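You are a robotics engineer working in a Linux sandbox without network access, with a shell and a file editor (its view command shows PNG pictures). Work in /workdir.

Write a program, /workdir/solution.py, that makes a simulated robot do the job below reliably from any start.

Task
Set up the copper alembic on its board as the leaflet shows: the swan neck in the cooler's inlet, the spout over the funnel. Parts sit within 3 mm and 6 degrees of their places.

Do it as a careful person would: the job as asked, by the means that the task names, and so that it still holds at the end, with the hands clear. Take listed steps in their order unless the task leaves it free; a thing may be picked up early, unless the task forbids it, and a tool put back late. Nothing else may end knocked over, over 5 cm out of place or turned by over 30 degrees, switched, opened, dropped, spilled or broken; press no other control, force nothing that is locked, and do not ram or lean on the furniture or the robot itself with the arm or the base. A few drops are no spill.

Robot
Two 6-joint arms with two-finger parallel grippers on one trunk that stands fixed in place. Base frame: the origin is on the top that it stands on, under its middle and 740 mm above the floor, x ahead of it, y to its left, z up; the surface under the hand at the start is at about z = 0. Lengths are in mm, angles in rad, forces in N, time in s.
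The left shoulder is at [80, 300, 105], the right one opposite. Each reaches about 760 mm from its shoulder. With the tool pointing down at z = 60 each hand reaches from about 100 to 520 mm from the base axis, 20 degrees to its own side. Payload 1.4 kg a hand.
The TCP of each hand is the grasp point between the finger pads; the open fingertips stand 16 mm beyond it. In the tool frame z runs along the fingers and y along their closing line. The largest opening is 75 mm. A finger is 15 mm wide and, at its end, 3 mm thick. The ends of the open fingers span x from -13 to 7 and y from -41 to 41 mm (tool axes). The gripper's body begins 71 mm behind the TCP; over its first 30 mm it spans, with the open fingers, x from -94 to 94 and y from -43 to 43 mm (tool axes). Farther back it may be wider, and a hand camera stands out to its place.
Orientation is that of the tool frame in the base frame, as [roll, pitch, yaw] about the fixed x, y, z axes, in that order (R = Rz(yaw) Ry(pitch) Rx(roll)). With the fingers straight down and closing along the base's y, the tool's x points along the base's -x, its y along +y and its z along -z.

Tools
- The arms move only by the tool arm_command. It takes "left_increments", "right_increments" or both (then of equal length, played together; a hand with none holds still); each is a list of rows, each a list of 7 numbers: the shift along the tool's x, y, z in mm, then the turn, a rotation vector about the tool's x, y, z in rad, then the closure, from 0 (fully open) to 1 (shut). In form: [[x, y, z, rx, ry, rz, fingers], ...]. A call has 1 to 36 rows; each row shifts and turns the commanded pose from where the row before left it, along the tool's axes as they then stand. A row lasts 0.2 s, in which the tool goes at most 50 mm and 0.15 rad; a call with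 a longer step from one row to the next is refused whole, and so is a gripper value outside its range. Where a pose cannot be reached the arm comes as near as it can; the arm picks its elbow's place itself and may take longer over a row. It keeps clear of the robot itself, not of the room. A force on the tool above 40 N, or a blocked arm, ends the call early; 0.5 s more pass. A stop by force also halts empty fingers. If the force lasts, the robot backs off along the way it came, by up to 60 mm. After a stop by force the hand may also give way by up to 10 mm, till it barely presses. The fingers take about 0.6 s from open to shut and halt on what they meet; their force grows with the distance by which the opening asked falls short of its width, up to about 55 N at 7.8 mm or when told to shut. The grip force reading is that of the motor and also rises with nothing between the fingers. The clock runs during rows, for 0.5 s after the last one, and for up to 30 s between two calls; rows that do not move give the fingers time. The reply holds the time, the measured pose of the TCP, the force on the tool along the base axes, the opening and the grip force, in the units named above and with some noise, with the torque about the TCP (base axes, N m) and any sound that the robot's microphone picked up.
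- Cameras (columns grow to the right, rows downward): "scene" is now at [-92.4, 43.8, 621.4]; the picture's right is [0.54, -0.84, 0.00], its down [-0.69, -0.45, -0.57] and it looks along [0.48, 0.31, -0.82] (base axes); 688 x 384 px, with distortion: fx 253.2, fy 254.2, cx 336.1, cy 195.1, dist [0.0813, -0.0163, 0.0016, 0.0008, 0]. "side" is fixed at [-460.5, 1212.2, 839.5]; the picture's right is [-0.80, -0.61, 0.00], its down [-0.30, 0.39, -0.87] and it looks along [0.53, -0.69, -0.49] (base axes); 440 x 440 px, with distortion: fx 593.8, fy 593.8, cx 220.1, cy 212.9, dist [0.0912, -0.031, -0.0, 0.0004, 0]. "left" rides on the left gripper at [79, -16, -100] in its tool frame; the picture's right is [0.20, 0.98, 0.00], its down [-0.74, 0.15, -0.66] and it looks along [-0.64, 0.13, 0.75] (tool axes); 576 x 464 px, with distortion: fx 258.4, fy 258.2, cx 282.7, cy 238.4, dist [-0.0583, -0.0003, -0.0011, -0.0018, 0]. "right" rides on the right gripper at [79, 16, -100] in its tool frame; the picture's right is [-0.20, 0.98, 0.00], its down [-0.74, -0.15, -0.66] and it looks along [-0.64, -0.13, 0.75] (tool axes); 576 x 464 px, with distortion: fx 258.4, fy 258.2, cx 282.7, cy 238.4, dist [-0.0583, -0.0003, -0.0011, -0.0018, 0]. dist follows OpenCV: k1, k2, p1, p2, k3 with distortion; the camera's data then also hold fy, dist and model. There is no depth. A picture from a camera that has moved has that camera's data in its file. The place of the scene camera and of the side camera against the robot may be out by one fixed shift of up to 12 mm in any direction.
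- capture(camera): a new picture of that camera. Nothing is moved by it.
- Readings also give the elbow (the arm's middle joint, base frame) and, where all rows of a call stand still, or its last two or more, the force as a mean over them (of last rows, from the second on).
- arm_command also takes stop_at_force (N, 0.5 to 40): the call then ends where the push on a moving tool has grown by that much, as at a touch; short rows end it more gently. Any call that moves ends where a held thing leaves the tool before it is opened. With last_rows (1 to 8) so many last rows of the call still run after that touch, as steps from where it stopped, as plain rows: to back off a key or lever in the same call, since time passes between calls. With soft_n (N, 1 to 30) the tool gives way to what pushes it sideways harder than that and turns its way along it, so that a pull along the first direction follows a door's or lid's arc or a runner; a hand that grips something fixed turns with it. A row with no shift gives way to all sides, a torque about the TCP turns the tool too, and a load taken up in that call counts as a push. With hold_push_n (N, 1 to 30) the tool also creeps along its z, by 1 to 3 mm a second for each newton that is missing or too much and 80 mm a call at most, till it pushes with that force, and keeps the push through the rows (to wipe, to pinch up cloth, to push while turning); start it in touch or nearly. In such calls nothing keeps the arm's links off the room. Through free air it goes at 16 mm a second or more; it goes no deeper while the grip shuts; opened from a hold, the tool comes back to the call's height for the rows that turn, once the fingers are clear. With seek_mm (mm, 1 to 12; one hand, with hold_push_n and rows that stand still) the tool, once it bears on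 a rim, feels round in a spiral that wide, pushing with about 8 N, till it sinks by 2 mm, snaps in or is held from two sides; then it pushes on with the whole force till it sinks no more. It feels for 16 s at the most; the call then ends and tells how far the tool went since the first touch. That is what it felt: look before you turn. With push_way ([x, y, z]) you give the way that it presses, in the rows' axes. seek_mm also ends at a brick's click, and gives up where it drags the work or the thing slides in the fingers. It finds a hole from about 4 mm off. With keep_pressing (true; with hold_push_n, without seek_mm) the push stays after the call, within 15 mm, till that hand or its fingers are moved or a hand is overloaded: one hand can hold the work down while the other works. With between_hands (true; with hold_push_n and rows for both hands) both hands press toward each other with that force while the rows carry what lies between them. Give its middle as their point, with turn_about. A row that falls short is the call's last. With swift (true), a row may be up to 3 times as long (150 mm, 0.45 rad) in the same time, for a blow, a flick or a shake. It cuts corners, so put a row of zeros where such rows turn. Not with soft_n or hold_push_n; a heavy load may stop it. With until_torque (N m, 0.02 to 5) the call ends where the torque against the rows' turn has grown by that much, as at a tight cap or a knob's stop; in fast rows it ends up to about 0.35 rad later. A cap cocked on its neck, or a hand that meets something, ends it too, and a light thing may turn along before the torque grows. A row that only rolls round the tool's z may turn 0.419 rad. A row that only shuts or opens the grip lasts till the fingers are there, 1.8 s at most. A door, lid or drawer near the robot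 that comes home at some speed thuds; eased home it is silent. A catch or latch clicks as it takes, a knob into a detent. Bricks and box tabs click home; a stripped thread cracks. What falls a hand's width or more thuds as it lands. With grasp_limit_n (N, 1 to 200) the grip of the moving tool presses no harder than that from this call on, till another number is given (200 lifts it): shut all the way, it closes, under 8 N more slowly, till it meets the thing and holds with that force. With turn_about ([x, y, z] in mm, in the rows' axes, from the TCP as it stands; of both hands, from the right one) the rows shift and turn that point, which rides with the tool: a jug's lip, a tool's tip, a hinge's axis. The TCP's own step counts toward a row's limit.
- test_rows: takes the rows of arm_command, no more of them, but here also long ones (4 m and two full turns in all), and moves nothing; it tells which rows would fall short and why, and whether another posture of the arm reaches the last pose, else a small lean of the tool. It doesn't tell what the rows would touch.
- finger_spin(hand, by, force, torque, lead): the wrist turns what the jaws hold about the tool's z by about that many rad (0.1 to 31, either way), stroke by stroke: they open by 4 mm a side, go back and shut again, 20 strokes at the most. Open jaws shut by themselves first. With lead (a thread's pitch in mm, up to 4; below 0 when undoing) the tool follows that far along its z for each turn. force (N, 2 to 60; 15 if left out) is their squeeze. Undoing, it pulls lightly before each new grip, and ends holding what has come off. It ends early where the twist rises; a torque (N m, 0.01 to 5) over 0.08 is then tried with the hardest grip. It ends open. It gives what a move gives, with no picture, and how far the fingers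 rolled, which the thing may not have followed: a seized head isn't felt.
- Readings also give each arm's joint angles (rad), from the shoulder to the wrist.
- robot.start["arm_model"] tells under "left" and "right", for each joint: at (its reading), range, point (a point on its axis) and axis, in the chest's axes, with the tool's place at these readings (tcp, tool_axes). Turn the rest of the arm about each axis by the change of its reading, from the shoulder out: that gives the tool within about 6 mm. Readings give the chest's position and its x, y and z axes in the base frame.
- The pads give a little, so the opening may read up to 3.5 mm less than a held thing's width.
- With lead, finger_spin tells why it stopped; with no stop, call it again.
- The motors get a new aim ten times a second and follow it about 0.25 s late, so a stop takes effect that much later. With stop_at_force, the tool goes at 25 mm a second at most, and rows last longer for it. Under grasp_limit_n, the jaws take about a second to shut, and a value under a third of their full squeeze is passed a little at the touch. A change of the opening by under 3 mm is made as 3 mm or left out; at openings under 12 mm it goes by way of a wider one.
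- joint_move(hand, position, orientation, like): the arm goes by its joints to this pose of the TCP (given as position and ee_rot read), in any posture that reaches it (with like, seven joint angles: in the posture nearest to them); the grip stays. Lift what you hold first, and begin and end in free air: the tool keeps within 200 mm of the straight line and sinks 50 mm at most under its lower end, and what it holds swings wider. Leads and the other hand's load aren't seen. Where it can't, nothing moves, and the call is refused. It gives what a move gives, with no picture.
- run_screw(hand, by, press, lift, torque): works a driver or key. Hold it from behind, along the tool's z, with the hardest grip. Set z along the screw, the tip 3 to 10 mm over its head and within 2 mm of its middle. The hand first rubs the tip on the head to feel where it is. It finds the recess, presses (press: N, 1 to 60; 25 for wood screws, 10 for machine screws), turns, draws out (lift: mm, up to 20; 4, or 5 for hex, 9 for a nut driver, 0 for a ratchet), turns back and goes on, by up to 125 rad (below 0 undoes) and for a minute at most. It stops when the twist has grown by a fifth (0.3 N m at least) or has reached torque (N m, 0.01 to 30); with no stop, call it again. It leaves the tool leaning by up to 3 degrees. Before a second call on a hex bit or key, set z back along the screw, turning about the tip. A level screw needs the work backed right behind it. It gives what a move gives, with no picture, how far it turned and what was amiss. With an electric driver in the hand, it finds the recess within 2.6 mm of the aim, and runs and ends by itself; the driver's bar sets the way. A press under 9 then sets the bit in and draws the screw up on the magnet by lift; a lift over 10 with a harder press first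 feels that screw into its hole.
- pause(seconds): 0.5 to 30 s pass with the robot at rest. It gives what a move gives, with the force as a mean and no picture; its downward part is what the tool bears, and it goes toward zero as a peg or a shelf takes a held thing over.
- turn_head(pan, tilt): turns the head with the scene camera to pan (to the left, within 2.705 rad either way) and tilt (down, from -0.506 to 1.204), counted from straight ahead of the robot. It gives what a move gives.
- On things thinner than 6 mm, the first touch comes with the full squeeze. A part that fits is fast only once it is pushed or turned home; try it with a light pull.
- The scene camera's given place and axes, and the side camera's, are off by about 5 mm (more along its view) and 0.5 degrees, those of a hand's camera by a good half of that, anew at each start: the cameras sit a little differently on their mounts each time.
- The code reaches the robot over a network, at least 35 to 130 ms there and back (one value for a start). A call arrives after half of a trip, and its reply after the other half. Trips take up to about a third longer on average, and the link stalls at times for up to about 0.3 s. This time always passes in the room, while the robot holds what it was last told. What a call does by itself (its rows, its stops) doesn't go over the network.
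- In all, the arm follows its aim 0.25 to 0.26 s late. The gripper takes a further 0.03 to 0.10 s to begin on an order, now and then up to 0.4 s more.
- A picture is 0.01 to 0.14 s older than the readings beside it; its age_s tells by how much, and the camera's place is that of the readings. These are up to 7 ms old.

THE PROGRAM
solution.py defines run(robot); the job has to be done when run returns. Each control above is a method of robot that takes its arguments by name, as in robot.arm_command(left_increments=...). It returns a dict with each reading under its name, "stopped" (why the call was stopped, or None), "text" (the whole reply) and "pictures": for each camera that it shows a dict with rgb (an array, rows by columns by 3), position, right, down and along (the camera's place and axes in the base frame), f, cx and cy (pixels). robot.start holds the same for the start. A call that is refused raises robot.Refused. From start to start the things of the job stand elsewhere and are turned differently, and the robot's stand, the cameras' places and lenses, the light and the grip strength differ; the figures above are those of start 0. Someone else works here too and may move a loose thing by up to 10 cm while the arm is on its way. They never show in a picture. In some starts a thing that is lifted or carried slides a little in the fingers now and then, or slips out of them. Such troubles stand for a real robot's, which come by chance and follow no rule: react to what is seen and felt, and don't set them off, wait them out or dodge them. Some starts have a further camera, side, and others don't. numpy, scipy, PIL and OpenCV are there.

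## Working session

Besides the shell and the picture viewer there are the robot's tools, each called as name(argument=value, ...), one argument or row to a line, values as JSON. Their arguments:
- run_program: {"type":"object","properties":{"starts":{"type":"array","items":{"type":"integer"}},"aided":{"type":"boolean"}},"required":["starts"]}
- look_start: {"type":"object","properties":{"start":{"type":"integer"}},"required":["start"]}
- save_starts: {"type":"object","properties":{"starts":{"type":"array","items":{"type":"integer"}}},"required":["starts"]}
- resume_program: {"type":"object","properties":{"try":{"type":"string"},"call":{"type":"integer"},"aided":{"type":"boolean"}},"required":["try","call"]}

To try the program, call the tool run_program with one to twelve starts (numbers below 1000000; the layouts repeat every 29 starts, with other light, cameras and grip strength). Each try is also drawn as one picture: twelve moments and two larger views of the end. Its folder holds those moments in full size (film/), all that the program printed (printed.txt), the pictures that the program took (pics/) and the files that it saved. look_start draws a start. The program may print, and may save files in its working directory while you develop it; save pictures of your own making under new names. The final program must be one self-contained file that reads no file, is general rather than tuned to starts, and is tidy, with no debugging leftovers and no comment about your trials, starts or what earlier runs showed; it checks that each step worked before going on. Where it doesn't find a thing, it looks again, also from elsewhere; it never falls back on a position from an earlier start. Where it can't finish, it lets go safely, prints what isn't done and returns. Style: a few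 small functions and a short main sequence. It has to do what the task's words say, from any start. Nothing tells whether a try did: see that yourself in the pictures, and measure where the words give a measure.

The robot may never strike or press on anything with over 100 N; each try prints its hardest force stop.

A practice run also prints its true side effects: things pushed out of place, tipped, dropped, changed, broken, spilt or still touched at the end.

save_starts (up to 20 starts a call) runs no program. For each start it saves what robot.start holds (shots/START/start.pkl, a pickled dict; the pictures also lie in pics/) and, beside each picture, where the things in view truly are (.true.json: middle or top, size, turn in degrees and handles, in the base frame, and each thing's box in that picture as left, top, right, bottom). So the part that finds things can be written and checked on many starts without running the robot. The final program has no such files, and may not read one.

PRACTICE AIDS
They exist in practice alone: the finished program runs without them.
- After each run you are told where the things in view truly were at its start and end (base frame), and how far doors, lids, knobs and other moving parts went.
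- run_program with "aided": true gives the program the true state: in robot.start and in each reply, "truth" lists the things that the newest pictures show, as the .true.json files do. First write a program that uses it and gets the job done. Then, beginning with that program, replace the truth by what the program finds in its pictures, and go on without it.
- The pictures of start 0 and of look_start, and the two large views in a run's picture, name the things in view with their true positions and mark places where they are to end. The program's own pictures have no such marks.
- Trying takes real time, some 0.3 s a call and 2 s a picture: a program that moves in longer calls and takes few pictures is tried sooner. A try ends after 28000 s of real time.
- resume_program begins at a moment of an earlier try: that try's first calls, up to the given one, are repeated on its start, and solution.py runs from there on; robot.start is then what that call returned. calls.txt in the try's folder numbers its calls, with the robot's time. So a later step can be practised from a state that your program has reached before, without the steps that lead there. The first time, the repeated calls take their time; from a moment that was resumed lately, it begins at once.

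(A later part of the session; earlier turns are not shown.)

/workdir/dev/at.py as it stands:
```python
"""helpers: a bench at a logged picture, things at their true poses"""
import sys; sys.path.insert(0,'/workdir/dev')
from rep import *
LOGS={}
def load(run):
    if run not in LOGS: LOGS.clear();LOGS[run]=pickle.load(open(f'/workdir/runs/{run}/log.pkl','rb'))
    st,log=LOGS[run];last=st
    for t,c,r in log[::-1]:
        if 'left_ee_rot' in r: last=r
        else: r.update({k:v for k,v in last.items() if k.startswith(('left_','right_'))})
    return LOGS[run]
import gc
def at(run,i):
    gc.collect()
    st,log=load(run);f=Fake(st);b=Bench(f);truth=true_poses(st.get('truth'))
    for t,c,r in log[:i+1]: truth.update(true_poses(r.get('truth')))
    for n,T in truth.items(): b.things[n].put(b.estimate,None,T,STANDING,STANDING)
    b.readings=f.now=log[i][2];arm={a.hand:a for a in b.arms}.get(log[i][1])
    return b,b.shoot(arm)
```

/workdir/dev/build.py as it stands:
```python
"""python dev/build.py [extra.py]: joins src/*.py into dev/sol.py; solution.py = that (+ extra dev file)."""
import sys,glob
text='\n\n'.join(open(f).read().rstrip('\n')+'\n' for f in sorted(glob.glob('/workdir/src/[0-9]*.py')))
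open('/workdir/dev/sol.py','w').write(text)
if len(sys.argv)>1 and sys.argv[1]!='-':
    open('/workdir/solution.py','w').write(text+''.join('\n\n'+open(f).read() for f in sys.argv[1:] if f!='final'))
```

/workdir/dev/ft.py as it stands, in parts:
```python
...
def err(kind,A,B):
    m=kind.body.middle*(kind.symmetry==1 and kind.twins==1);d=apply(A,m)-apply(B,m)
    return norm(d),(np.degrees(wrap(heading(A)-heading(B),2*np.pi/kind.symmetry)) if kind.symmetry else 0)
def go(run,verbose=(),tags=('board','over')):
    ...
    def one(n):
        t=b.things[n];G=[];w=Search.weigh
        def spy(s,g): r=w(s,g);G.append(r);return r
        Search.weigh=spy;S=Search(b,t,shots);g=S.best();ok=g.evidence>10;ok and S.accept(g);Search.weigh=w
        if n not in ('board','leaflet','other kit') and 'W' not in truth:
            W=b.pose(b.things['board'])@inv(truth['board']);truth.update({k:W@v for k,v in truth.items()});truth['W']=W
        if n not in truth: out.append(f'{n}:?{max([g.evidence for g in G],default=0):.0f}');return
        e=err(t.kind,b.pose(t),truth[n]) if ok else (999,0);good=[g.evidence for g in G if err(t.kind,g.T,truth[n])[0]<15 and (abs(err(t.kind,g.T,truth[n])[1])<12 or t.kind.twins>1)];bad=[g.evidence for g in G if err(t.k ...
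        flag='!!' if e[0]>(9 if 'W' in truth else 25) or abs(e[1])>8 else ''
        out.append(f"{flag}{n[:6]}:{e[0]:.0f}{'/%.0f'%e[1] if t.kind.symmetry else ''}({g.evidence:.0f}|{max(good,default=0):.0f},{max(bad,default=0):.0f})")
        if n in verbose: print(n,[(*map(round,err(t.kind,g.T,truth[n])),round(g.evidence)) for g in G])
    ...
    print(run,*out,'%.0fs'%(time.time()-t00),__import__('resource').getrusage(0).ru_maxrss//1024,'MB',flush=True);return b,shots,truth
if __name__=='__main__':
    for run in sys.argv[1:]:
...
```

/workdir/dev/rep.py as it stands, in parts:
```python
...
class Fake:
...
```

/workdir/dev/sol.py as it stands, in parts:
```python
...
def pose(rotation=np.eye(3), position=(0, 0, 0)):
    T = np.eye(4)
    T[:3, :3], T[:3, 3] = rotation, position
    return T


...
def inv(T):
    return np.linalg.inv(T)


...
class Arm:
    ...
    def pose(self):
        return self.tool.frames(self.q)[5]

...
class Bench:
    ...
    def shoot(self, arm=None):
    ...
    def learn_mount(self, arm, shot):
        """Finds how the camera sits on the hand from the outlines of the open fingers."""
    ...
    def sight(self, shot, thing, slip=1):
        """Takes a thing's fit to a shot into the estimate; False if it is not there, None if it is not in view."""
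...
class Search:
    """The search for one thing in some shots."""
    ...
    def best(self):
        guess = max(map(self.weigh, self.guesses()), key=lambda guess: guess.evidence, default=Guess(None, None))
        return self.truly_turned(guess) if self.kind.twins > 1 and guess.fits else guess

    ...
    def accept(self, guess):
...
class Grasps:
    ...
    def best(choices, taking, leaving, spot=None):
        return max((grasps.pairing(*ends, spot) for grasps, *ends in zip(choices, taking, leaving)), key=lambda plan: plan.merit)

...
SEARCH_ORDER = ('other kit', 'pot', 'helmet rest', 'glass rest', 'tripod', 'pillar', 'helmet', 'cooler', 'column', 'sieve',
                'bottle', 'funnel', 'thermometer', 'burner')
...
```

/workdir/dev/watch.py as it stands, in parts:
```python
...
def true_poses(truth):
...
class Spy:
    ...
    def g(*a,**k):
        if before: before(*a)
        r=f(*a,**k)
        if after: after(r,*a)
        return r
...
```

View /tmp/a.png

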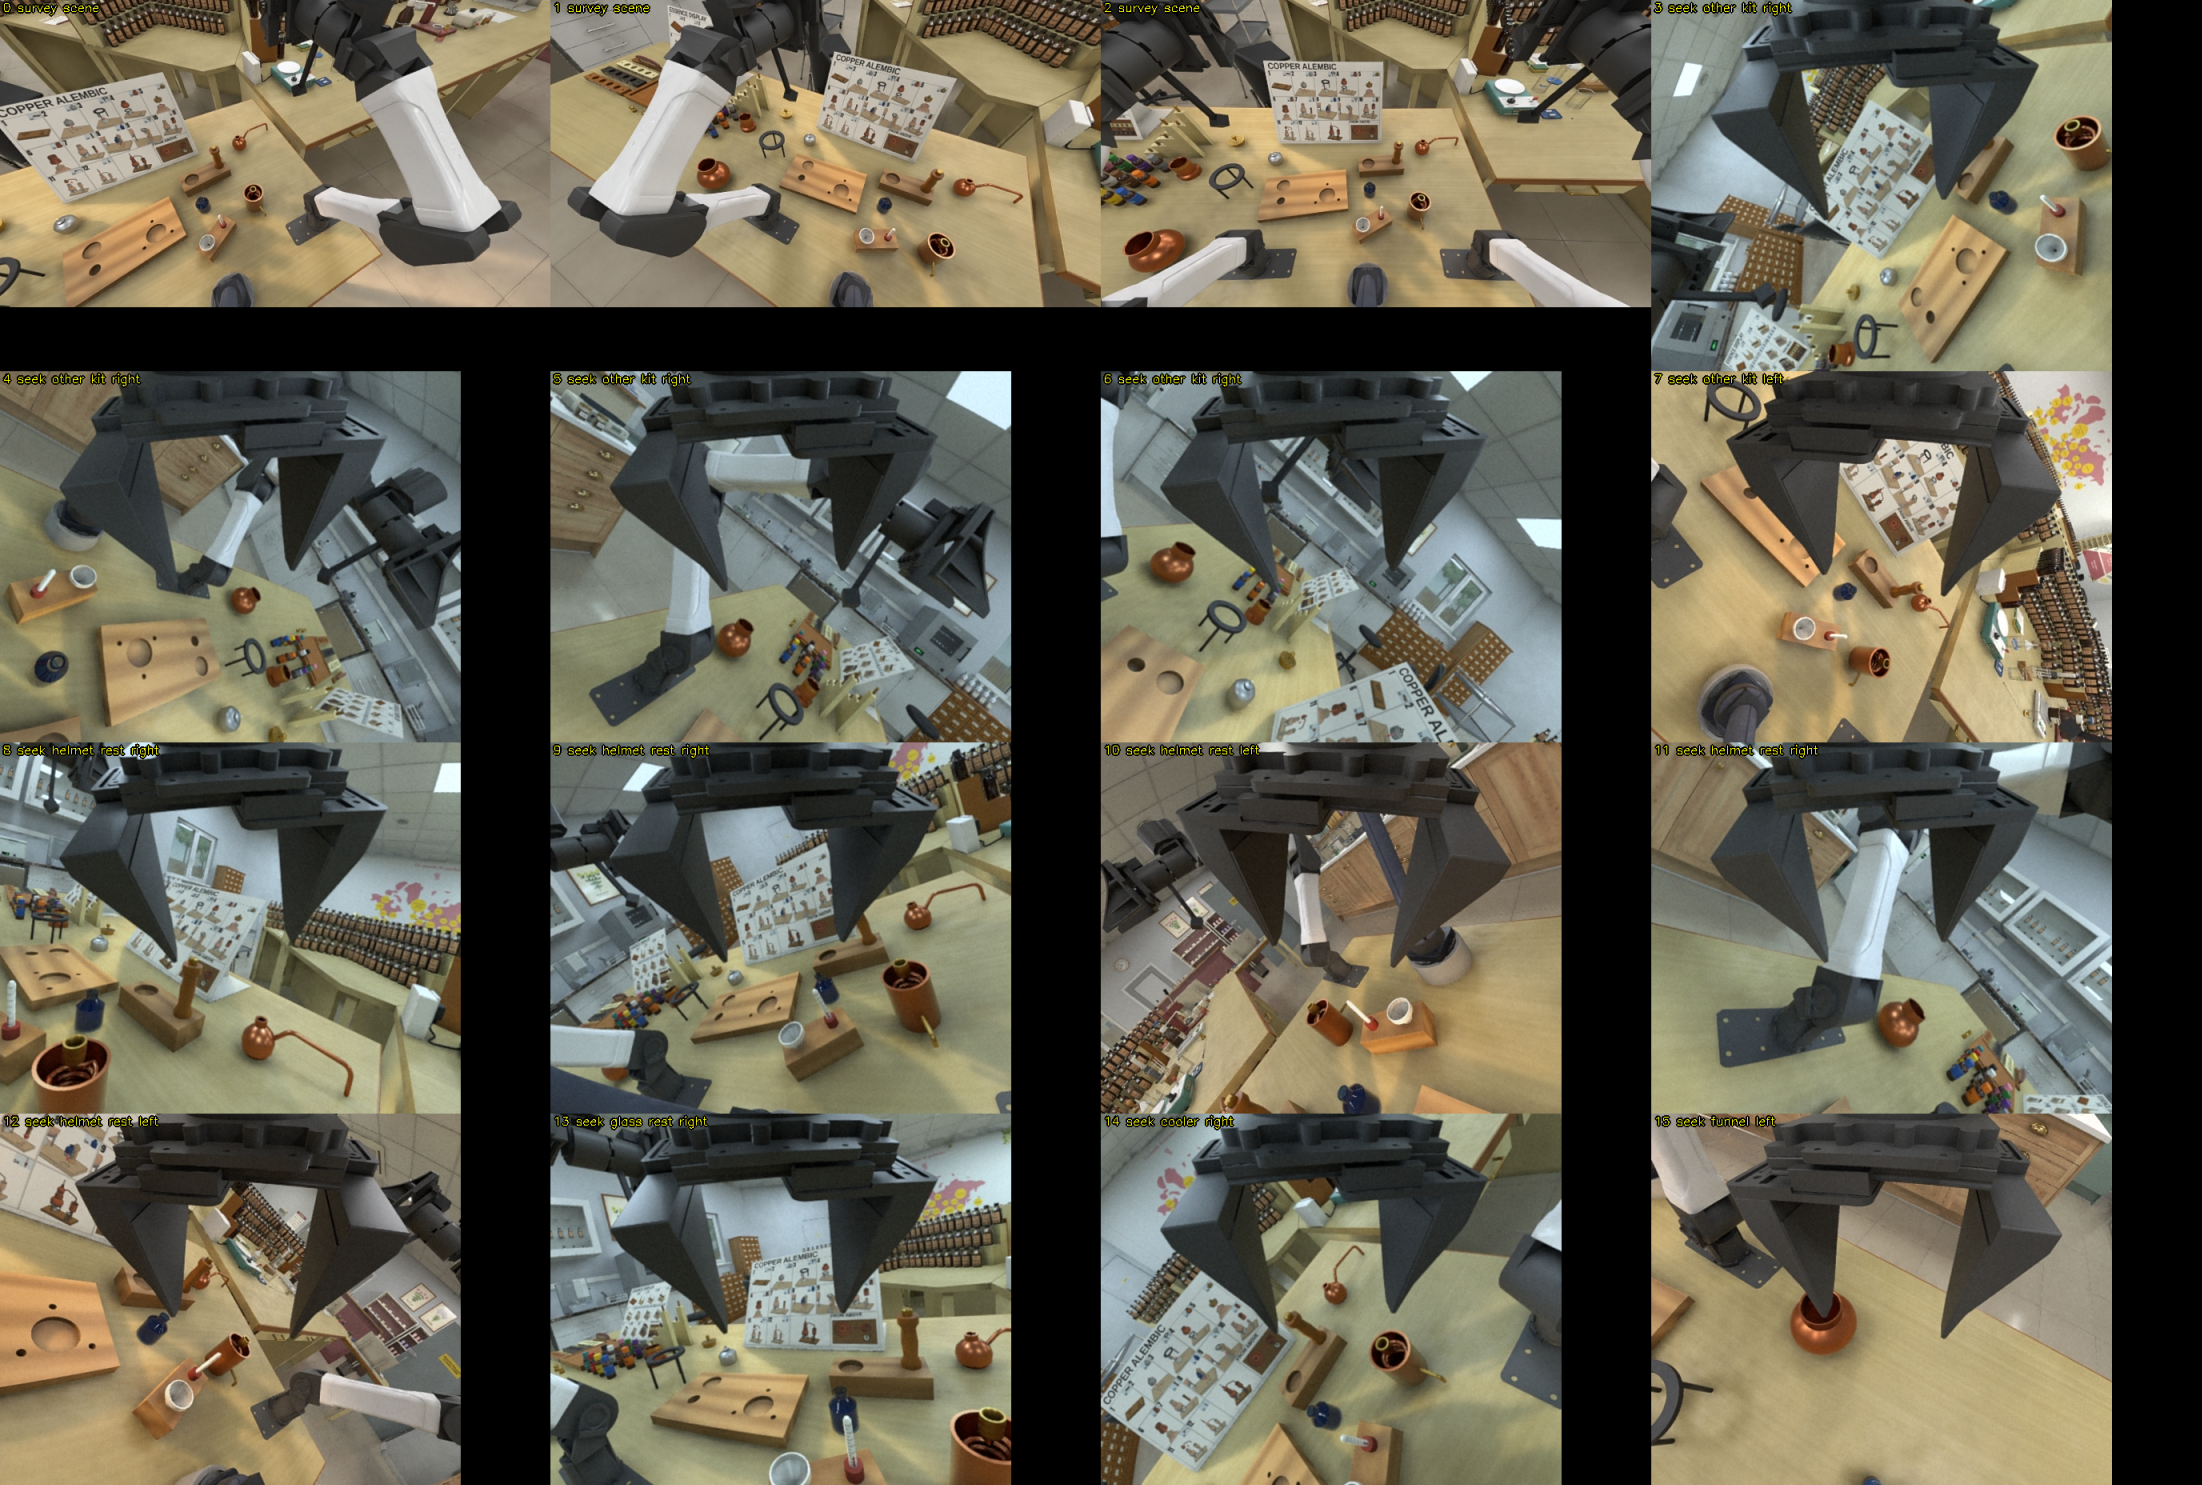

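```bash
cd /workdir; head -40 runs/029_start129/trace.txt; cat dev/rep.py; cat src/05_picture.py
```

```text
-- seek board call 8 pic 3
   guess 202 [253.6 214.5   0.   97.6] on None
-- seek leaflet call 8 pic 3
   guess 137 [592.7 162.8   0.   -0. ] on None
-- seek other kit call 8 pic 3
   guess -86 [ 346.2 -454.6    0.     5.3] on None
-- seek other kit call 22 pic 8
   guess 94 [420.2 726.3   0.    0.3] on None
-- seek pot call 22 pic 8
   guess 122 [ 85.8 549.3   0.    0. ] on None
-- seek helmet rest call 22 pic 8
   guess 6 [362.6 -50.3   0.   67.3] on None
   guess -2 [163.1 -21.6   0.  120.8] on None
   guess 13 [144.2  12.8   0.  120.7] on None
   guess 23 [144.6  12.7   0.  120.6] on None
   guess 17 [144.8  12.8   0.  120.6] on None
   guess 20 [144.7  13.4   0.  120.6] on None
      weak helmet rest 81 0.19 slip 1 pic 13
      weak helmet rest 110 0.34 slip 1 pic 13
-- seek glass rest call 37 pic 13
   guess 57 [354.5 -19.    0.   95.1] on None
   guess 54 [361.7 -70.3   0.   94.8] on None
-- seek tripod call 40 pic 14
   guess 268 [286.7 441.    0.    2.2] on None
-- seek pillar call 40 pic 14
   guess 61 [ 399.9 -128.7    0.    -0. ] on None
      weak pillar 50 0.17 slip 1 pic 14
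      weak pillar 73 0.26 slip 1 pic 14
-- seek helmet call 40 pic 14
   guess 179 [ 455.3 -223.2   -4.7  -77.3] on None
-- seek cooler call 40 pic 14
   guess 55 [ 200.6 -162.8    0.   -78.4] on None
   guess 67 [ 202.2 -162.1    0.   -81.3] on None
-- seek column call 43 pic 15
   guess 69 [361.5 615.8   0.   -0. ] on None
-- seek sieve call 43 pic 15
   guess 77 [511.  518.5   0.   -0. ] on None
-- seek bottle call 43 pic 15
   guess 115 [271.5 -13.6   0.   -0. ] on None
-- seek funnel call 43 pic 15
import sys,pickle,os; sys.path.insert(0,'/workdir/dev')
from sol import *; from sheet import *
exec(open('/workdir/dev/aid.py').read())
class Fake:
    def __init__(s,st): s.start=st
    def capture(s,camera): return s.now
def draw(im,pic,body,T,k,col=(0,255,255),others=(),off=(0,0),sp=2.):
    e=outline(pic,body,T,others,sp)
    for u in pic.project(apply(T,e[:,POINT])): cv2.circle(im,tuple(((u-off+.5)*k-.5).round().astype(int)),0,col,-1)
def crop(pic,body,T,size=400,others=(),tag='',over=True,pad=1.15,gamma=1):
    u=pic.project(apply(T,body.skin));lo,hi=u.min(0),u.max(0);c=(lo+hi)/2;r=(hi-lo).max()/2*pad+4;k=size/(2*r);off=c-r
    im=cv2.warpAffine(pic.rgb,np.array([[k,0,(.5-off[0])*k-.5],[0,k,(.5-off[1])*k-.5]]),(size,size),flags=cv2.INTER_CUBIC)
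    if gamma!=1: im=(255*(im/255)**gamma).astype('u1')
    if over: draw(im,pic,body,T,k,others=others,off=off,sp=max(.8,4/k))
    return lab(im[::-1,::-1],tag)
SEATZ=dict(burner=15,tripod=11,pot=83,sieve=159,column=166,pillar=9,bottle=15,funnel=55,cooler=113,helmet=214,thermometer=248)
def replay(path):
    """calibrates on the board and the seated parts; returns the views with their poses"""
    st,log=pickle.load(open(path,'rb'));f=Fake(st);b=Bench(f);arms={a.hand:a for a in b.arms};truth=true_poses(st['truth']);views=[];seated=[];B=b.things['board']
    for i,(tag,cam,r) in enumerate(log):
        truth.update(true_poses(r.get('truth')))
        if cam not in arms: continue
        if not B.place: B.put(b.estimate,None,truth['board'],STANDING,STANDING*.01)
        n=tag.split()[-1];a=arms[cam];b.readings=f.now=r;b.moment=None
        now=[m for m in ORDER[:ORDER.index(n)]] if n in ORDER else []
        if n in ORDER and tag.startswith('put') and r['left_grip_force']<3 and r['right_grip_force']<3 and abs(truth[n][2,3]-SEATZ[n])<1: now.append(n)
        for m in now:
            if m not in seated:
                seated.append(m);L=inv(truth['board'])@truth[m];L[2,3]=SEATZ[m];b.things[m].put(b.estimate,B,L,np.array([1,1,.01,1e-4,1e-4,.02]),STANDING*.01)
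        if not tag.startswith(('put','board')): continue
        shot=b.shoot(a)
        if n in ORDER and n not in now: shot.robot.append((KINDS[n].body,inv(shot.pose)@truth[n]))
        if tag=='board': b.learn_mount(a,shot)
        seen=[m for m in ['board']+now if b.sight(shot,b.things[m])]
        if len(seen)>1: views.append(dict(i=i,tag=tag,data=r['pictures'][cam],T=shot.moment.relative(a.camera,B)[0],others={m:b.hiding(shot,b.things[m]) for m in seen}))
    return views,{m:b.things[m].place.local() for m in seated}
def elev(v): 
    e=inv(v['T'])[:3,3]-KINDS[v['tag']].body.middle; return np.degrees(np.arcsin(unit(e)[2]))
def wcrop(pic,body,T,others,size=400,tag='',gamma=.8):
    u=pic.project(apply(T,body.skin));lo,hi=u.min(0),u.max(0);c=(lo+hi)/2;r=(hi-lo).max()/2*1.12+4;k=size/(2*r);off=c-r
    im=cv2.warpAffine(pic.rgb,np.array([[k,0,(.5-off[0])*k-.5],[0,k,(.5-off[1])*k-.5]]),(size,size),flags=cv2.INTER_CUBIC);im=(255*(im/255)**gamma).astype('u1')
    E=outline(pic,body,T,others,max(1,6/k))
    if len(E):
        uv,n,J=linearise(pic,E,T);y,w=nearest_crossing(*pic.crossings(uv,n,3),np.zeros(len(E)),.6)
        for p,ww in zip(uv,w): cv2.circle(im,tuple(((p-off+.5)*k-.5).round().astype(int)),1,(0,255,0) if ww>.4 else (255,255,0) if ww>.15 else (255,0,255),-1)
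    return lab(im[::-1,::-1],tag)
def bodies(o): return [(KINDS[x].body if isinstance(x,str) else x,T) for x,T in o]
def show(T): return to_twist(T)*(1,1,1,57.3,57.3,57.3)
# ---------------------------------------------------------------- fitting shapes to the edges in a picture

class Picture:
    def __init__(self, data):
        axes = Rotation.from_matrix(np.c_[data['right'], data['down'], data['along']]).as_matrix()
        self.given, self.rgb = pose(axes, data['position']), data['rgb']
        self.focal, self.centre = np.array([data['f'], data.get('fy', data['f'])]), np.array([data['cx'], data['cy']])
        self.distortion, self.size = data.get('dist', np.zeros(5)), np.array(self.rgb.shape[1::-1])
        self.image = cv2.GaussianBlur(self.rgb.astype('f4'), (0, 0), .6)
        self.blurred = {}

    def project(self, points):
        depth = np.maximum(points[..., 2], 5)
        x, y = points[..., 0] / depth, points[..., 1] / depth
        k1, k2, p1, p2, k3 = self.distortion
        rr = np.minimum(x * x + y * y, 4)
        gain = 1 + rr * (k1 + rr * (k2 + rr * k3))
        bent = [x * gain + 2 * p1 * x * y + p2 * (rr + 2 * x * x), y * gain + p1 * (rr + 2 * y * y) + 2 * p2 * x * y]
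        return np.stack(bent, -1) * self.focal + self.centre

    def shows(self, points):
        pixels = self.project(points)
        return (points[..., 2] > 15) & ((pixels > 3) & (pixels < self.size - 4)).all(-1)

    def covered(self, bodies):
        """The pixels taken by (body, pose in the camera's frame) pairs."""
        mask = np.zeros(self.size[::-1], 'u1')
        for points in (apply(T, hull) for body, T in bodies for shape in body.shapes for hull in shape.hulls()):
            points = points[points[:, 2] > .2 * norm(points)]
            if len(points):
                cv2.fillConvexPoly(mask, cv2.convexHull(self.project(points).round().astype('i4')), 1)
        return cv2.dilate(mask, None) > 0

    @cached_property
    def grain(self):
        """The direction of the edges as (cos, sin) of twice their angle, of length 1 on a clear edge."""
        light = np.log(cv2.GaussianBlur(self.image, (0, 0), .7) + 30)
        dx, dy = cv2.Sobel(light, -1, 1, 0) / 8, cv2.Sobel(light, -1, 0, 1) / 8
        xx, yy, xy = (dx * dx).sum(2), (dy * dy).sum(2), (dx * dy).sum(2)
        return np.dstack([xx - yy, 2 * xy]) / (xx + yy + 4e-4 + 1.5 * cv2.GaussianBlur(xx + yy, (0, 0), 2))[..., None] * 2

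    def agreement(self, pixels, normals, blur):
        """How well each row of pixels lies on edges with these normals."""
        if blur not in self.blurred:
            self.blurred[blur] = cv2.GaussianBlur(self.grain, (0, 0), blur)
        wanted = np.stack([normals[..., 0] ** 2 - normals[..., 1] ** 2, 2 * normals[..., 0] * normals[..., 1]], -1).astype('f4')
        return (cv2.remap(self.blurred[blur], pixels.astype('f4'), None, cv2.INTER_LINEAR) * wanted).sum(2).mean(1)

    def crossings(self, pixels, normals, reach):
        """Where edges cross the normal through each pixel, and their contrast."""
        steps, across = np.arange(-reach - 1, reach + 1.1, .5), normals[:, None, ::-1] * (1, -1)
        line = pixels[:, None] + steps[:, None] * normals[:, None]
        colour = sum(cv2.remap(self.image, (line + k * across).astype('f4'), None, cv2.INTER_CUBIC,
                               borderMode=cv2.BORDER_REPLICATE) for k in (-1, 0, 1)) / 3
        slope = norm(colour[:, 2:] - colour[:, :-2])
        before, here, after = slope[:, :-2], slope[:, 1:-1], slope[:, 2:]
        peak = (here > before) & (here >= after)
        where = steps[2:-2] + peak * .25 * (before - after) / np.minimum(before - 2 * here + after, -1e-6)
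        return where, peak * here / (colour[:, 2:-2].mean(2) + 30)


def unhidden(points, bodies, margin=0.):
    """Which points, in the camera's frame, are not behind any of the (body, pose) pairs."""
    seen, ways, depth = np.ones(len(points), bool), unit(points), norm(points)
    for body, T in bodies:
        middle = apply(T, body.middle)
        first = np.maximum(depth - ways @ middle - body.radius, 1.5)
        last = np.minimum(depth - ways @ middle + body.radius, depth)
        near = seen & (norm(np.cross(ways, middle)) < body.radius + margin) & (first < last)
        if near.any():
            steps = first[near, None] + np.outer((last - first)[near], np.linspace(0, 1, 52) ** 1.5)
            rays = points[near, None] - ways[near, None] * steps[..., None]
            seen[near] = (body.distance(apply(inv(T), rays), margin) > np.minimum(margin, steps / 20) - .12).all(1)
    return seen


def outline(picture, body, T, others=(), spacing=3.):
    """The edges of a body at pose T, in the camera's frame, that the picture should show."""
    eye = inv(T)[:3, 3]
    edges = body.edges(eye, spacing * max(norm(eye - body.middle), 60) / picture.focal[0])
    edges = edges[picture.shows(apply(T, edges[:, POINT]))]
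    edges = edges[unhidden(apply(T, edges[:, POINT] + .15 * edges[:, OUTWARD]), [(body, T)])]
    return edges[unhidden(apply(T, edges[:, POINT] + .15 * edges[:, OUTWARD]), others, 1.5)]


def linearise(picture, edges, T):
    """The edges' pixels, their outward normals, and the pixels' change with a twist of the pose."""
    points = apply(T, edges[:, POINT])
    pixels = picture.project(points)
    slope = np.stack([(picture.project(points + step / 100) - pixels) * 100 for step in np.eye(3)], -1)
    tangent, outward = [np.einsum('nij,nj->ni', slope, edges[:, k] @ T[:3, :3].T) for k in (TANGENT, OUTWARD)]
    normals = unit(tangent)[:, ::-1] * (1, -1)
    normals *= np.where((normals * outward).sum(1) < 0, -1, 1)[:, None]
    return pixels, normals, np.concatenate([slope, np.cross(points[:, None], slope)], -1)


def search(picture, pixels, normals, motion, covariance):
    """The few twists, likely under the covariance, that best lay the pixels on edges."""
    values, vectors = np.linalg.eigh(covariance)
    root = vectors * np.sqrt(np.maximum(values, 0))
    _, spans, modes = np.linalg.svd((motion @ root).reshape(-1, 6) / np.sqrt(len(pixels)), full_matrices=False)
    count = max(1, (spans > .4).sum())
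    spans, basis = spans[:count], root @ modes[:count].T
    moves = (motion @ basis).reshape(-1, count).T.astype('f4')
    tries = RANDOM.normal(size=(3000 if spans[0] > 4 else 600, count)) * 1.3
    tries[0], blur = 0, np.clip(spans[0] / 4, 1, 4)
    for keep in (20, 20, 20, 8, 5, 3):
        moved = pixels + (tries.astype('f4') @ moves).reshape(len(tries), -1, 2)
        scores = picture.agreement(moved, normals, round(2 * blur) / 2) * np.exp(-.02 * norm(tries) ** 2)
        best, rest = [], tries[np.argsort(-scores)[:400]]
        while len(rest) and len(best) < keep:
            best.append(rest[0])
            rest = rest[norm((rest - rest[0]) * spans) > 1.5 * blur]
        jitter = RANDOM.normal(size=(30, len(best), count)) * np.minimum(.8 * blur / spans, .7)
        jitter[0] = 0
        tries, blur = (best + jitter).reshape(-1, count), max(1, .7 * blur)
    return np.array(best) @ basis.T


def nearest_crossing(where, contrast, expected, tolerance):
    weights = (contrast > .015) * contrast / (contrast + .05) * np.exp(-.5 * ((where - expected[:, None]) / tolerance) ** 2)
    choice = np.arange(len(where)), weights.argmax(1)
    return where[choice], weights[choice]


@dataclass
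class Match:
    """A pose in the camera's frame, the share of its edges that the picture bears out, their count and information."""
    T: np.ndarray
    quality: float = 0.
    count: float = 0.
    information: np.ndarray = None


def refine(picture, edges, T, expected, covariance):
    prior = inv(covariance)
    for tolerance in (2., 1.4, 1., .7, .6):
        pixels, normals, motion = linearise(picture, edges, T)
        slope, twist = np.einsum('ni,nij->nj', normals, motion), np.zeros(6)
        crossings, away = picture.crossings(pixels, normals, max(3, int(3 * tolerance))), to_twist(T @ inv(expected))
        for _ in range(4):
            offsets, weights = nearest_crossing(*crossings, slope @ twist, tolerance)
            weights *= edges[:, WEIGHT]
            weighted = slope.T * weights / tolerance ** 2
            twist = np.linalg.solve(weighted @ slope + prior, weighted @ offsets - prior @ away)
        T = to_pose(twist) @ T
    return Match(T, weights.sum() / edges[:, WEIGHT].sum(), edges[:, WEIGHT].sum(), weighted @ slope)


def track(picture, body, expected, covariance, others=(), usable=None):
    """Fits a body to the picture, starting from its expected pose in the camera's frame."""
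    def edges_at(T):
        edges = outline(picture, body, T, others)
        return edges[usable(edges)] if usable else edges

    edges, matches = edges_at(expected), [Match(expected)]
    if len(edges) < 6:
        return matches[0]
    covariance = covariance + np.diag([.1] * 3 + [1e-4] * 3) ** 2
    pixels, normals, motion = linearise(picture, edges, expected)
    doubt = np.sqrt(np.einsum('nij,jk,nik->n', motion, covariance, motion).mean())
    for twist in search(picture, pixels, normals, motion, covariance) if doubt > 1.2 else [np.zeros(6)]:
        match = Match(to_pose(twist) @ expected)
        for _ in range(2 if doubt > 4 else 1):
            edges = edges_at(match.T) if doubt > 1.2 else edges
            match = refine(picture, edges, match.T, expected, covariance) if len(edges) >= 6 else Match(expected)
        matches.append(match)
    return max(matches, key=lambda match: match.quality)


def detail_evidence(picture, body, T, others):
    """By how many edge points a picture speaks for the turn of a body that is round but for its details."""
    swing = adjoint(T) * (1, 1, .5, 0, 0, .025)
    match = track(picture, body.details, T, swing @ swing.T, others + [(body, T)])
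    return match.count * (match.quality - .3)
```

```bash
cd /workdir; cat src/01_math.py src/02_shapes.py src/06_fit.py; ls runs; du -sh runs
```

```text
"""Assembles the copper alembic on its board.

The arms are calibrated against the board by their hand cameras, every part is found and followed by fitting
its shape to the edges in the pictures, and each is steered into its seat by sight, in the leaflet's order.
Lengths are in mm and angles in rad; poses are 4 x 4 matrices.
"""
from contextlib import contextmanager, suppress
from dataclasses import dataclass, field, replace
from functools import cache, cached_property
from itertools import islice, product

import cv2
import numpy as np
from scipy.linalg import block_diag
from scipy.ndimage import map_coordinates, minimum_filter
from scipy.spatial import ConvexHull
from scipy.spatial.transform import Rotation

RANDOM = np.random.default_rng(0)


class Trouble(Exception):
    """A step that did not work."""


# ---------------------------------------------------------------- poses

def norm(v):
    return np.linalg.norm(v, axis=-1)


def unit(v):
    return v / (norm(v)[..., None] + 1e-12)


def wrap(angle, period=2 * np.pi):
    return (angle + period / 2) % period - period / 2


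def pose(rotation=np.eye(3), position=(0, 0, 0)):
    T = np.eye(4)
    T[:3, :3], T[:3, 3] = rotation, position
    return T


def shift(x=0., y=0., z=0.):
    return pose(position=(x, y, z))


def spin(axis, angle):
    """The turn about 'x', 'y' or 'z'; an array of angles gives an array of poses."""
    j, k = {'x': (1, 2), 'y': (2, 0), 'z': (0, 1)}[axis]
    T = np.tile(np.eye(4), np.shape(angle) + (1, 1))
    T[..., j, j] = T[..., k, k] = np.cos(angle)
    T[..., k, j], T[..., j, k] = np.sin(angle), -np.sin(angle)
    return T


def inv(T):
    return np.linalg.inv(T)


def apply(T, points):
    return np.asarray(points) @ np.swapaxes(T[..., :3, :3], -1, -2) + (T[:3, 3] if T.ndim == 2 else T[..., None, :3, 3])


def to_pose(twist):
    return pose(Rotation.from_rotvec(twist[3:]).as_matrix(), twist[:3])


def to_twist(T):
    return np.r_[T[:3, 3], Rotation.from_matrix(T[:3, :3]).as_rotvec()]


def adjoint(T):
    A = block_diag(T[:3, :3], T[:3, :3])
    A[:3, 3:] = np.cross(T[:3, 3], T[:3, :3].T).T
    return A


def heading(T):
    return np.arctan2(T[1, 0], T[0, 0])


def lean(T):
    return np.arccos(np.clip(T[..., 2, 2], -1, 1))


def between(A, B, count):
    """Poses on the straight way from A to B, without A."""
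    twist = to_twist(inv(A) @ B)
    return np.array([A @ to_pose(twist * k / count) for k in range(1, count + 1)])


# ---------------------------------------------------------------- shapes
# A shape gives the signed distance of points from it, points on its skin, sets of points whose convex hulls
# cover it, and the edges that an eye sees on it. Its tone names the colours that it may show; a shape of the
# table's tone is only an obstacle.

POINT, TANGENT, OUTWARD, RIM, LABEL, WEIGHT, SHAPE = slice(0, 3), slice(3, 6), slice(6, 9), 9, 10, 11, 12


def spread(a, b, step):
    count = max(1, round(norm(b - a) / step))
    return a + np.outer((np.arange(count) + .5) / count, b - a)


def spokes(radius, step):
    angle = np.linspace(0, 2 * np.pi, max(8, int(2 * np.pi * radius / step)), endpoint=False)
    return np.c_[np.cos(angle), np.sin(angle), 0 * angle]


def line_distance(points, line):
    start, run = line[:-1], np.diff(line, axis=0)
    offset = points[..., None, :] - start
    share = np.clip((offset * run).sum(-1) / (run * run).sum(-1), 0, 1)
    return norm(offset - share[..., None] * run).min(-1)


def straight_edge(a, b, outward, rim, label, eye, step):
    tangent = unit(b - a)
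    seen = max(norm(np.cross(tangent, unit(eye - a))), .05)
    points = spread(a, b, step / seen)
    rest = np.r_[tangent, outward, rim, label, min(1, norm(b - a) * seen / step)]
    return np.c_[points, np.tile(rest, (len(points), 1))]


def round_edge(points, spoke, outward, rim, label):
    ones = np.ones(len(points))
    return np.c_[points, spoke[:, [1, 0, 2]] * (-1, 1, 0), outward, rim * ones, label * ones, ones]


class Lathe:
    """A solid of revolution about z. Its profile of (r, z) runs outwards along the bottom, up, and back."""

    def __init__(self, tone, profile):
        self.tone, self.profile = tone, np.array(profile, float)
        self.normals = unit(np.diff(self.profile, axis=0))[:, ::-1] * (1, -1)
        self.low, self.high = np.array([0, self.profile[:, 1].min() - 4]), self.profile.max(0) + 4

    @cached_property
    def table(self):
        grid = np.stack(np.meshgrid(*[np.arange(a, b + 1, .5) for a, b in zip(self.low, self.high)], indexing='ij'), -1)
        r, z, inside = grid[..., 0], grid[..., 1] + 1e-6, False
        for a, b in zip(self.profile, np.roll(self.profile, -1, 0)):
            if a[1] != b[1]:
                inside ^= ((a[1] > z) != (b[1] > z)) & (r < a[0] + (z - a[1]) * (b[0] - a[0]) / (b[1] - a[1]))
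        return line_distance(grid, self.profile) * np.where(inside, -1, 1)

    def distance(self, points):
        flat = np.stack([np.hypot(points[..., 0], points[..., 1]), points[..., 2]], -1)
        near = np.clip(flat, self.low, self.high)
        inner = map_coordinates(self.table, np.moveaxis((near - self.low) * 2, -1, 0), order=1)
        outer = norm(flat - near)
        return np.where(outer > 0, np.maximum(outer + 4, np.hypot(inner, outer)), inner)

    def skin(self, step):
        along = np.r_[0, np.cumsum(norm(np.diff(self.profile, axis=0)))]
        marks = np.arange(step / 2, along[-1], step)
        rings = zip(*[np.interp(marks, along, column) for column in self.profile.T])
        return np.vstack([spokes(r, step) * r + (0, 0, z) for r, z in rings])

    def hulls(self):
        return [np.vstack([spokes(r, r / 3 + 1) * r + (0, 0, z) for r, z in self.profile])]

    def edges(self, eye, step):
        found = []
        for i, (r, z) in enumerate(self.profile[1:-1]):
            spoke, (m, n) = spokes(r, step), self.normals[i:i + 2]
            points, below, above = spoke * r + (0, 0, z), spoke * m[0] + (0, 0, m[1]), spoke * n[0] + (0, 0, n[1])
            front = [((eye - points) * normal).sum(1) > 0 for normal in (below, above)]
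            rim = (front[0] != front[1]) & (m[0] * n[1] > m[1] * n[0])
            crease = front[0] & front[1] & (m @ n < .8)
            found.append(round_edge(points, spoke, unit(below + above), rim, 2 * i + 1)[rim | crease])
        for i, (a, b, n) in enumerate(zip(self.profile, self.profile[1:], self.normals)):
            cosine = (a[0] - n[1] * (eye[2] - a[1]) / n[0]) / (norm(eye[:2]) + 1e-6) if n[0] > .05 else 1
            for sign in (1, -1) if abs(cosine) < 1 else ():
                angle = np.arctan2(eye[1], eye[0]) + sign * np.arccos(cosine)
                lifted = [np.array([r * np.cos(angle), r * np.sin(angle), z]) for r, z in (a, b, n)]
                found.append(straight_edge(*lifted, 1, 2 * i, eye, step))
        return np.vstack(found)


class Pipe:
    """A round rod along a line of points."""

    def __init__(self, tone, radius, line):
        self.tone, self.radius, self.line = tone, radius, np.array(line, float)

    def distance(self, points):
        return line_distance(points, self.line) - self.radius

    def skin(self, step):
        middle = np.vstack([spread(a, b, step) for a, b in zip(self.line, self.line[1:])] + [self.line[-1:]])
        return np.vstack([middle + side * self.radius for side in np.r_[np.eye(3)[:2], -np.eye(3)[:2]]])

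    def hulls(self):
        ball = unit(np.array(box(*[(-1, 0, 1)] * 3))) * self.radius
        return [np.linspace(a + ball, b + ball, 5).reshape(-1, 3) for a, b in zip(self.line, self.line[1:])]

    def edges(self, eye, step):
        found = []
        for i, (a, b) in enumerate(zip(self.line, self.line[1:])):
            tangent = unit(b - a)
            toward = eye - a - (eye - a) @ tangent * tangent
            cosine = min(1, self.radius / norm(toward))
            for sign in (1, -1):
                n = cosine * unit(toward) + sign * np.sqrt(1 - cosine ** 2) * np.cross(tangent, unit(toward))
                found.append(straight_edge(a + self.radius * n, b + self.radius * n, n, 1, i, eye, step))
        return np.vstack(found)


class Block:
    """The convex hull of some corners, with round holes (x, y, radius, depth) in its top."""

    def __init__(self, tone, corners, holes=()):
        hull = ConvexHull(corners)
        self.tone, self.holes, self.corners, self.top = tone, holes, hull.points, hull.points[:, 2].max()
        self.planes, normal = np.unique(hull.equations.round(6), axis=0), hull.equations[:, :3]
        self.lines = [(*hull.points[np.delete(hull.simplices[i], k)], normal[i], normal[j])
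                      for i, neighbours in enumerate(hull.neighbors) for k, j in enumerate(neighbours)
                      if i < j and normal[i] @ normal[j] < .999]

    def distance(self, points):
        distance = (points @ self.planes[:, :3].T + self.planes[:, 3]).max(-1)
        for x, y, radius, depth in self.holes:
            distance = np.maximum(distance, np.minimum(radius - norm(points[..., :2] - (x, y)), points[..., 2] - self.top + depth))
        return distance

    def skin(self, step):
        low, high = self.corners.min(0), self.corners.max(0)
        grid = np.stack(np.meshgrid(*[np.linspace(a, b, int((b - a) / step) + 2) for a, b in zip(low, high)]), -1).reshape(-1, 3)
        heights = grid @ self.planes[:, :3].T + self.planes[:, 3]
        points = grid - heights.max(1, keepdims=True) * self.planes[heights.argmax(1), :3]
        return points[(np.abs(heights.max(1)) < step / 2) & (np.abs(self.distance(points)) < .5)]

    def hulls(self):
        return [np.vstack([np.linspace(a, b, 5) for a, b, _, _ in self.lines])]

    def edges(self, eye, step):
        found = [np.zeros((0, SHAPE))]
        for i, (a, b, m, n) in enumerate(self.lines):
            fronts = int((eye - a) @ m > 0) + int((eye - a) @ n > 0)
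            if fronts:
                found.append(straight_edge(a, b, unit(m + n), fronts == 1, i, eye, 1.5 * step))
        for i, (x, y, radius, _) in enumerate(self.holes if eye[2] > self.top else ()):
            spoke = spokes(radius, step)
            found.append(round_edge(spoke * radius + (x, y, self.top), spoke, unit((0, 0, 1) - spoke), 0, 100 + i))
        return np.vstack(found)


def box(xs, ys, zs):
    return [(x, y, z) for x in xs for y in ys for z in zs]


class Body:
    """Shapes that move together."""

    def __init__(self, *shapes):
        self.shapes = shapes

    @cached_property
    def bounds(self):
        points = np.vstack([shape.corners if isinstance(shape, Block) else shape.skin(2) for shape in self.shapes])
        return points.min(0) - 1, points.max(0) + 1

    @cached_property
    def middle(self):
        return sum(self.bounds) / 2

    @cached_property
    def radius(self):
        return norm(self.bounds[1] - self.middle)

    @cached_property
    def skin(self):
        return np.vstack([shape.skin(9) for shape in self.shapes])

    @cached_property
    def details(self):
        """What is not round about it."""
        return Body(*[shape for shape in self.shapes if not isinstance(shape, Lathe)])

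    def distance(self, points, within=50):
        """Signed distances, exact only up to `within`."""
        distance = norm(points - np.clip(points, *self.bounds))
        near = distance <= within
        if near.any():
            distance[near] = np.min([shape.distance(points[near]) for shape in self.shapes], axis=0)
        return distance

    def edges(self, eye, step):
        found = {i: shape.edges(eye, step) for i, shape in enumerate(self.shapes) if shape.tone != 'table'}
        return np.vstack([np.c_[edges, np.full(len(edges), i)] for i, edges in found.items()])


# ---------------------------------------------------------------- one estimate of the arms' errors and all poses

UNKNOWNS = 1800
PLAY = np.array([.0012, .001, .001, .002, .002, .003])
ARM_DOUBT = np.r_[6, 3, 3, .008, .016, .016, .025, .012, .016, .05, .03, .07, .001, .001, .004, .005, [.005] * 6]


@dataclass
class Moment:
    """The joint readings and places at one time, and the (camera, place, pose, information) of all that was seen then."""
    state: dict
    sightings: list = field(default_factory=list)

    def relative(self, camera, place):
        """A place's pose in a camera's frame, and how it changes with the unknowns."""
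        (camera, camera_slope), (T, slope) = camera.chain(self.state), place.chain(self.state)
        return inv(camera) @ T, adjoint(inv(camera)) @ (slope - camera_slope)


class Estimate:
    """Least squares over all sightings. The joints' play is an unknown of the newest moment alone."""

    def __init__(self):
        self.x, self.doubt, self.used = np.zeros(UNKNOWNS), np.ones(UNKNOWNS), 0
        self.covariance, self.moments = np.eye(UNKNOWNS), []
        self.old_matrix, self.old_vector = np.zeros((UNKNOWNS, UNKNOWNS)), np.zeros(UNKNOWNS)
        self.play = self.add(np.r_[PLAY, PLAY])

    def add(self, doubt):
        index = np.arange(self.used, self.used + len(doubt))
        if index[-1] >= UNKNOWNS:
            raise Trouble('too many attempts')
        self.used, self.doubt[index], self.covariance[index, index] = index[-1] + 1, doubt, np.square(doubt)
        return index

    def accumulate(self, moment, matrix, vector):
        if not moment.sightings:
            return
        cameras, places, poses, informations = zip(*moment.sightings)
        expected, slopes = zip(*map(moment.relative, cameras, places))
        slope, weight = np.vstack(slopes), block_diag(*informations)
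        target = np.concatenate([to_twist(A @ inv(B)) for A, B in zip(poses, expected)]) + slope @ self.x
        if moment is not self.moments[-1]:
            gain = weight @ slope[:, self.play]
            weight = weight - gain @ np.linalg.solve(np.diag(self.doubt[self.play] ** -2) + slope[:, self.play].T @ gain, gain.T)
            slope[:, self.play] = 0
        active = np.flatnonzero(slope.any(0))
        matrix[np.ix_(active, active)] += slope[:, active].T @ weight @ slope[:, active]
        vector[active] += slope[:, active].T @ weight @ target

    def solve(self):
        while len(self.moments) > 16:
            self.accumulate(self.moments.pop(0), self.old_matrix, self.old_vector)
        n = self.used
        matrix, vector = self.old_matrix[:n, :n] + np.diag(self.doubt[:n] ** -2), self.old_vector[:n].copy()
        for moment in self.moments:
            self.accumulate(moment, matrix, vector)
        self.covariance[:n, :n] = inv(matrix)
        self.x[:n] = self.covariance[:n, :n] @ vector


class Place:
    """A pose on a parent (None for the table), known to within a doubt for each shift and turn of a pivot on it."""

    def __init__(self, estimate, parent, T, doubt, pivot=np.eye(4)):
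        self.estimate, self.parent, self.index = estimate, parent, estimate.add(doubt)
        self.start, self.back = T @ pivot, inv(pivot)

    def local(self):
        return self.start @ to_pose(self.estimate.x[self.index]) @ self.back

    def chain(self, state):
        P, slope = self.parent.chain(state) if self.parent else (np.eye(4), np.zeros((6, UNKNOWNS)))
        slope[:, self.index] += adjoint(P @ self.start @ shift(*self.estimate.x[self.index[:3]]))
        return P @ self.local(), slope


class Head(Place):
    """The scene camera's given pose, with its one unknown shift against the robot."""

    def chain(self, state):
        T, slope = super().chain(state)
        return T @ state['head'], slope


class Tool:
    """An arm's true kinematics: its foot's pose and its joints' offsets, flex and scale are unknowns."""

    def __init__(self, estimate, hand):
        self.estimate, self.hand, self.index, self.foot = estimate, hand, estimate.add(ARM_DOUBT), shift(60, 300 * SIDE[hand])
        self.play = estimate.play[:6] if hand == 'left' else estimate.play[6:]

    def base(self):
        return self.foot @ to_pose(self.estimate.x[self.index[:6]]) @ inv(self.foot)

    def bending(self, q):
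        torques = weight_torques(self.hand, links(self.hand, q))[..., None, :]
        spans = (q - (0, .5, 1.3, 1, 1.57, 0))[..., None, :]
        return np.concatenate([np.eye(6) + 0 * spans, np.eye(6)[:, 1:5] * torques, np.eye(6) * spans], -1)

    def error(self, q):
        return self.bending(q) @ self.estimate.x[self.index[6:]] + self.estimate.x[self.play]

    def frames(self, q):
        return self.base() @ links(self.hand, q + self.error(q))

    def readings(self, T):
        """The joint readings at which the tool is truly at T."""
        true = joint_angles(self.hand, inv(self.base()) @ T)
        return true - self.error(true - self.error(true))

    def chain(self, state):
        q, sign = state[self.hand], -SIDE[self.hand]
        frames = self.frames(q)
        axes = frames[range(6), :3, (2, 1, 1, 1, 0, 2)] * np.c_[[sign, 1, 1, 1, sign, sign]]
        twists = np.c_[np.cross(frames[[0, 1, 2, 3, 4, 4], :3, 3], axes), axes].T
        slope = np.zeros((6, UNKNOWNS))
        slope[:, self.index], slope[:, self.play] = np.c_[adjoint(self.foot), twists @ self.bending(q)], twists
        return frames[5], slope


def tempered(match, body):
    """A match's information, less what the errors of the shape's model take from it."""
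    centre = match.T @ shift(*body.middle)
    ray = np.r_[centre[:3, 3], 0, 0, 0]
    blur = max(.15, .001 * norm(ray))
    floor = adjoint(centre) * np.repeat([blur, max(.002, blur / body.radius / 2)], 3)
    floor = floor @ floor.T + np.outer(ray, ray) * (.003 + blur / body.radius / 4) ** 2
    information = np.linalg.solve(np.eye(6) + match.information @ floor, match.information)
    return (information + information.T) / 2


002_start1
004_start0
005_start0
006_start0
007_start0
008_start14
008_start17
008_start19
008_start26
009_start17
010_start0
010_start9
011_start17
011_start19
011_start26
012_start19
012_start5
013_start5
014_start0
014_start19
015_start0
015_start19
015_start5
016_start19
017_start31
017_start37
017_start40
017_start43
017_start44
017_start52
017_start54
017_start57
018_start58
018_start61
018_start63
019_start61
019_start63
019_start65
019_start75
020_start0
021_start66
021_start72
021_start73
021_start82
022_start0
023_start102
023_start104
023_start110
023_start89
023_start91
023_start95
024_start0
025_start122
025_start123
025_start124
025_start126
025_start127
025_start131
026_start127
027_start127
028_start0
029_start128
029_start129
029_start132
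029_start134
029_start153
029_start156
8.5G	runs
```

```bash
cd /workdir; python dev/build.py >/dev/null; cat > dev/ft2.py <<'EOF'
"""offline replay of a logged survey: ft2.py RUN.. [names to show] [nN = pictures]"""
import sys; sys.path.insert(0,'/workdir/dev')
from at import *
from ft import err
def replay_survey(run,n=None):
    st,log=load(run);f=Fake(st);b=Bench(f);shots=[];truth=true_poses(st['truth']);arms={a.hand:a for a in b.arms}
    last=next(i for i,(t,c,r) in enumerate(log) if t not in('survey','seek board','seek leaflet','seek other kit','board','over'))
    for tag,cam,r in log[:last+3]: truth={**true_poses(r.get('truth')),**truth}
    def one(n):
        S=Search(b,b.things[n],shots);g=S.best()
        if g.evidence>45: S.accept(g)
    for i,(tag,cam,r) in enumerate(log[:n or last]):
        b.readings=f.now=r;b.moment=None;shots.append(b.shoot(arms.get(cam)))
        if i==2: one('board');one('leaflet');one('other kit')
        if cam in arms and b.things['board'].place: b.learn_mount(arms[cam],shots[-1]);b.sight(shots[-1],b.things['board'])
    W=b.pose(b.things['board'])@inv(truth['board'])
    return b,shots,{k:W@v for k,v in truth.items()}
def go(run,verbose=(),n=None,names=None):
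    t00=time.time();b,shots,truth=replay_survey(run,n);out=[]
    for n in names or SEARCH_ORDER:
        t=b.things[n];G=[];w=Search.weigh
        def spy(s,g): r=w(s,g);G.append(r);return r
        Search.weigh=spy;S=Search(b,t,shots);g=S.best();ok=g.evidence>10;ok and S.accept(g);Search.weigh=w
        if n not in truth: out.append(f'{n}:?{max([g.evidence for g in G],default=0):.0f}');continue
        e=err(t.kind,b.pose(t),truth[n]) if ok else (999,0)
        good=[g.evidence for g in G if err(t.kind,g.T,truth[n])[0]<15 and (abs(err(t.kind,g.T,truth[n])[1])<12 or t.kind.twins>1)];bad=[g.evidence for g in G if err(t.kind,g.T,truth[n])[0]>20]
        flag='!!' if e[0]>(9 if n!='other kit' else 30) or abs(e[1])>8 else ''
        out.append(f"{flag}{n[:6]}:{e[0]:.0f}{'/%.0f'%e[1] if t.kind.symmetry else ''}({g.evidence:.0f}|{max(good,default=0):.0f},{max(bad,default=0):.0f})")
        if n in verbose: print(n,[(*map(round,err(t.kind,g.T,truth[n])),round(g.evidence)) for g in G])
    print(run,len(shots),*out,'%.0fs'%(time.time()-t00),flush=True);return b,shots,truth
if __name__=='__main__':
    A=[a.replace('_',' ') for a in sys.argv[1:]];n=next((int(a[1:]) for a in A if a[0]=='n' and a[1].isdigit()),None)
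    for run in sys.argv[1:]:
        if run[0].isdigit(): go(run,A,n,SEARCH_ORDER[:6] if 'R' in A else None)
EOF
export OMP_NUM_THREADS=1 OPENBLAS_NUM_THREADS=1; ulimit -v 1900000; timeout 500 python dev/ft2.py 029_start129 helmet_rest glass_rest R; timeout 500 python dev/ft2.py 029_start129 helmet_rest glass_rest R n13
```

```text
helmet rest [(8, -28, 6), (93, 85, -35), (66, -89, 0), (214, 25, -10), (205, 25, -8), (214, -4, -40), (409, 36, -28), (169, -62, -15), (375, -64, -25), (221, 4, -19)]
glass rest [(0, 0, 58), (205, -26, 52), (195, -49, 5), (250, 41, -6), (233, 62, 17), (141, 41, 7), (40, -90, 5), (258, 65, 5), (176, 46, -15), (516, 87, -9)]
029_start129 8 other :6/-0(91|91,53) pot:3(121|121,28) !!helmet:999/0(6|0,-0) glass :1/-0(58|58,52) tripod:3/-0(270|270,-38) !!pillar:35(88|0,88) 49s
helmet rest [(8, -28, -2), (84, 76, -34), (65, 90, 0), (230, 25, 12), (230, 25, 18), (163, -65, -32), (193, -5, -43), (194, -5, -34), (346, 85, 6), (137, -87, -43)]
glass rest [(205, -26, 48), (231, 58, 0), (204, -26, 57), (277, -43, 3), (111, -5, -30), (678, -38, -17), (496, 80, -18), (492, -86, -12), (454, 56, -2), (441, 60, 9)]
029_start129 13 other :6/-0(108|108,57) pot:4(129|129,53) !!helmet:231/25(18|0,18) !!glass :205/-26(57|0,57) tripod:3/-0(269|269,-28) !!pillar:36(81|0,81) 51s
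```

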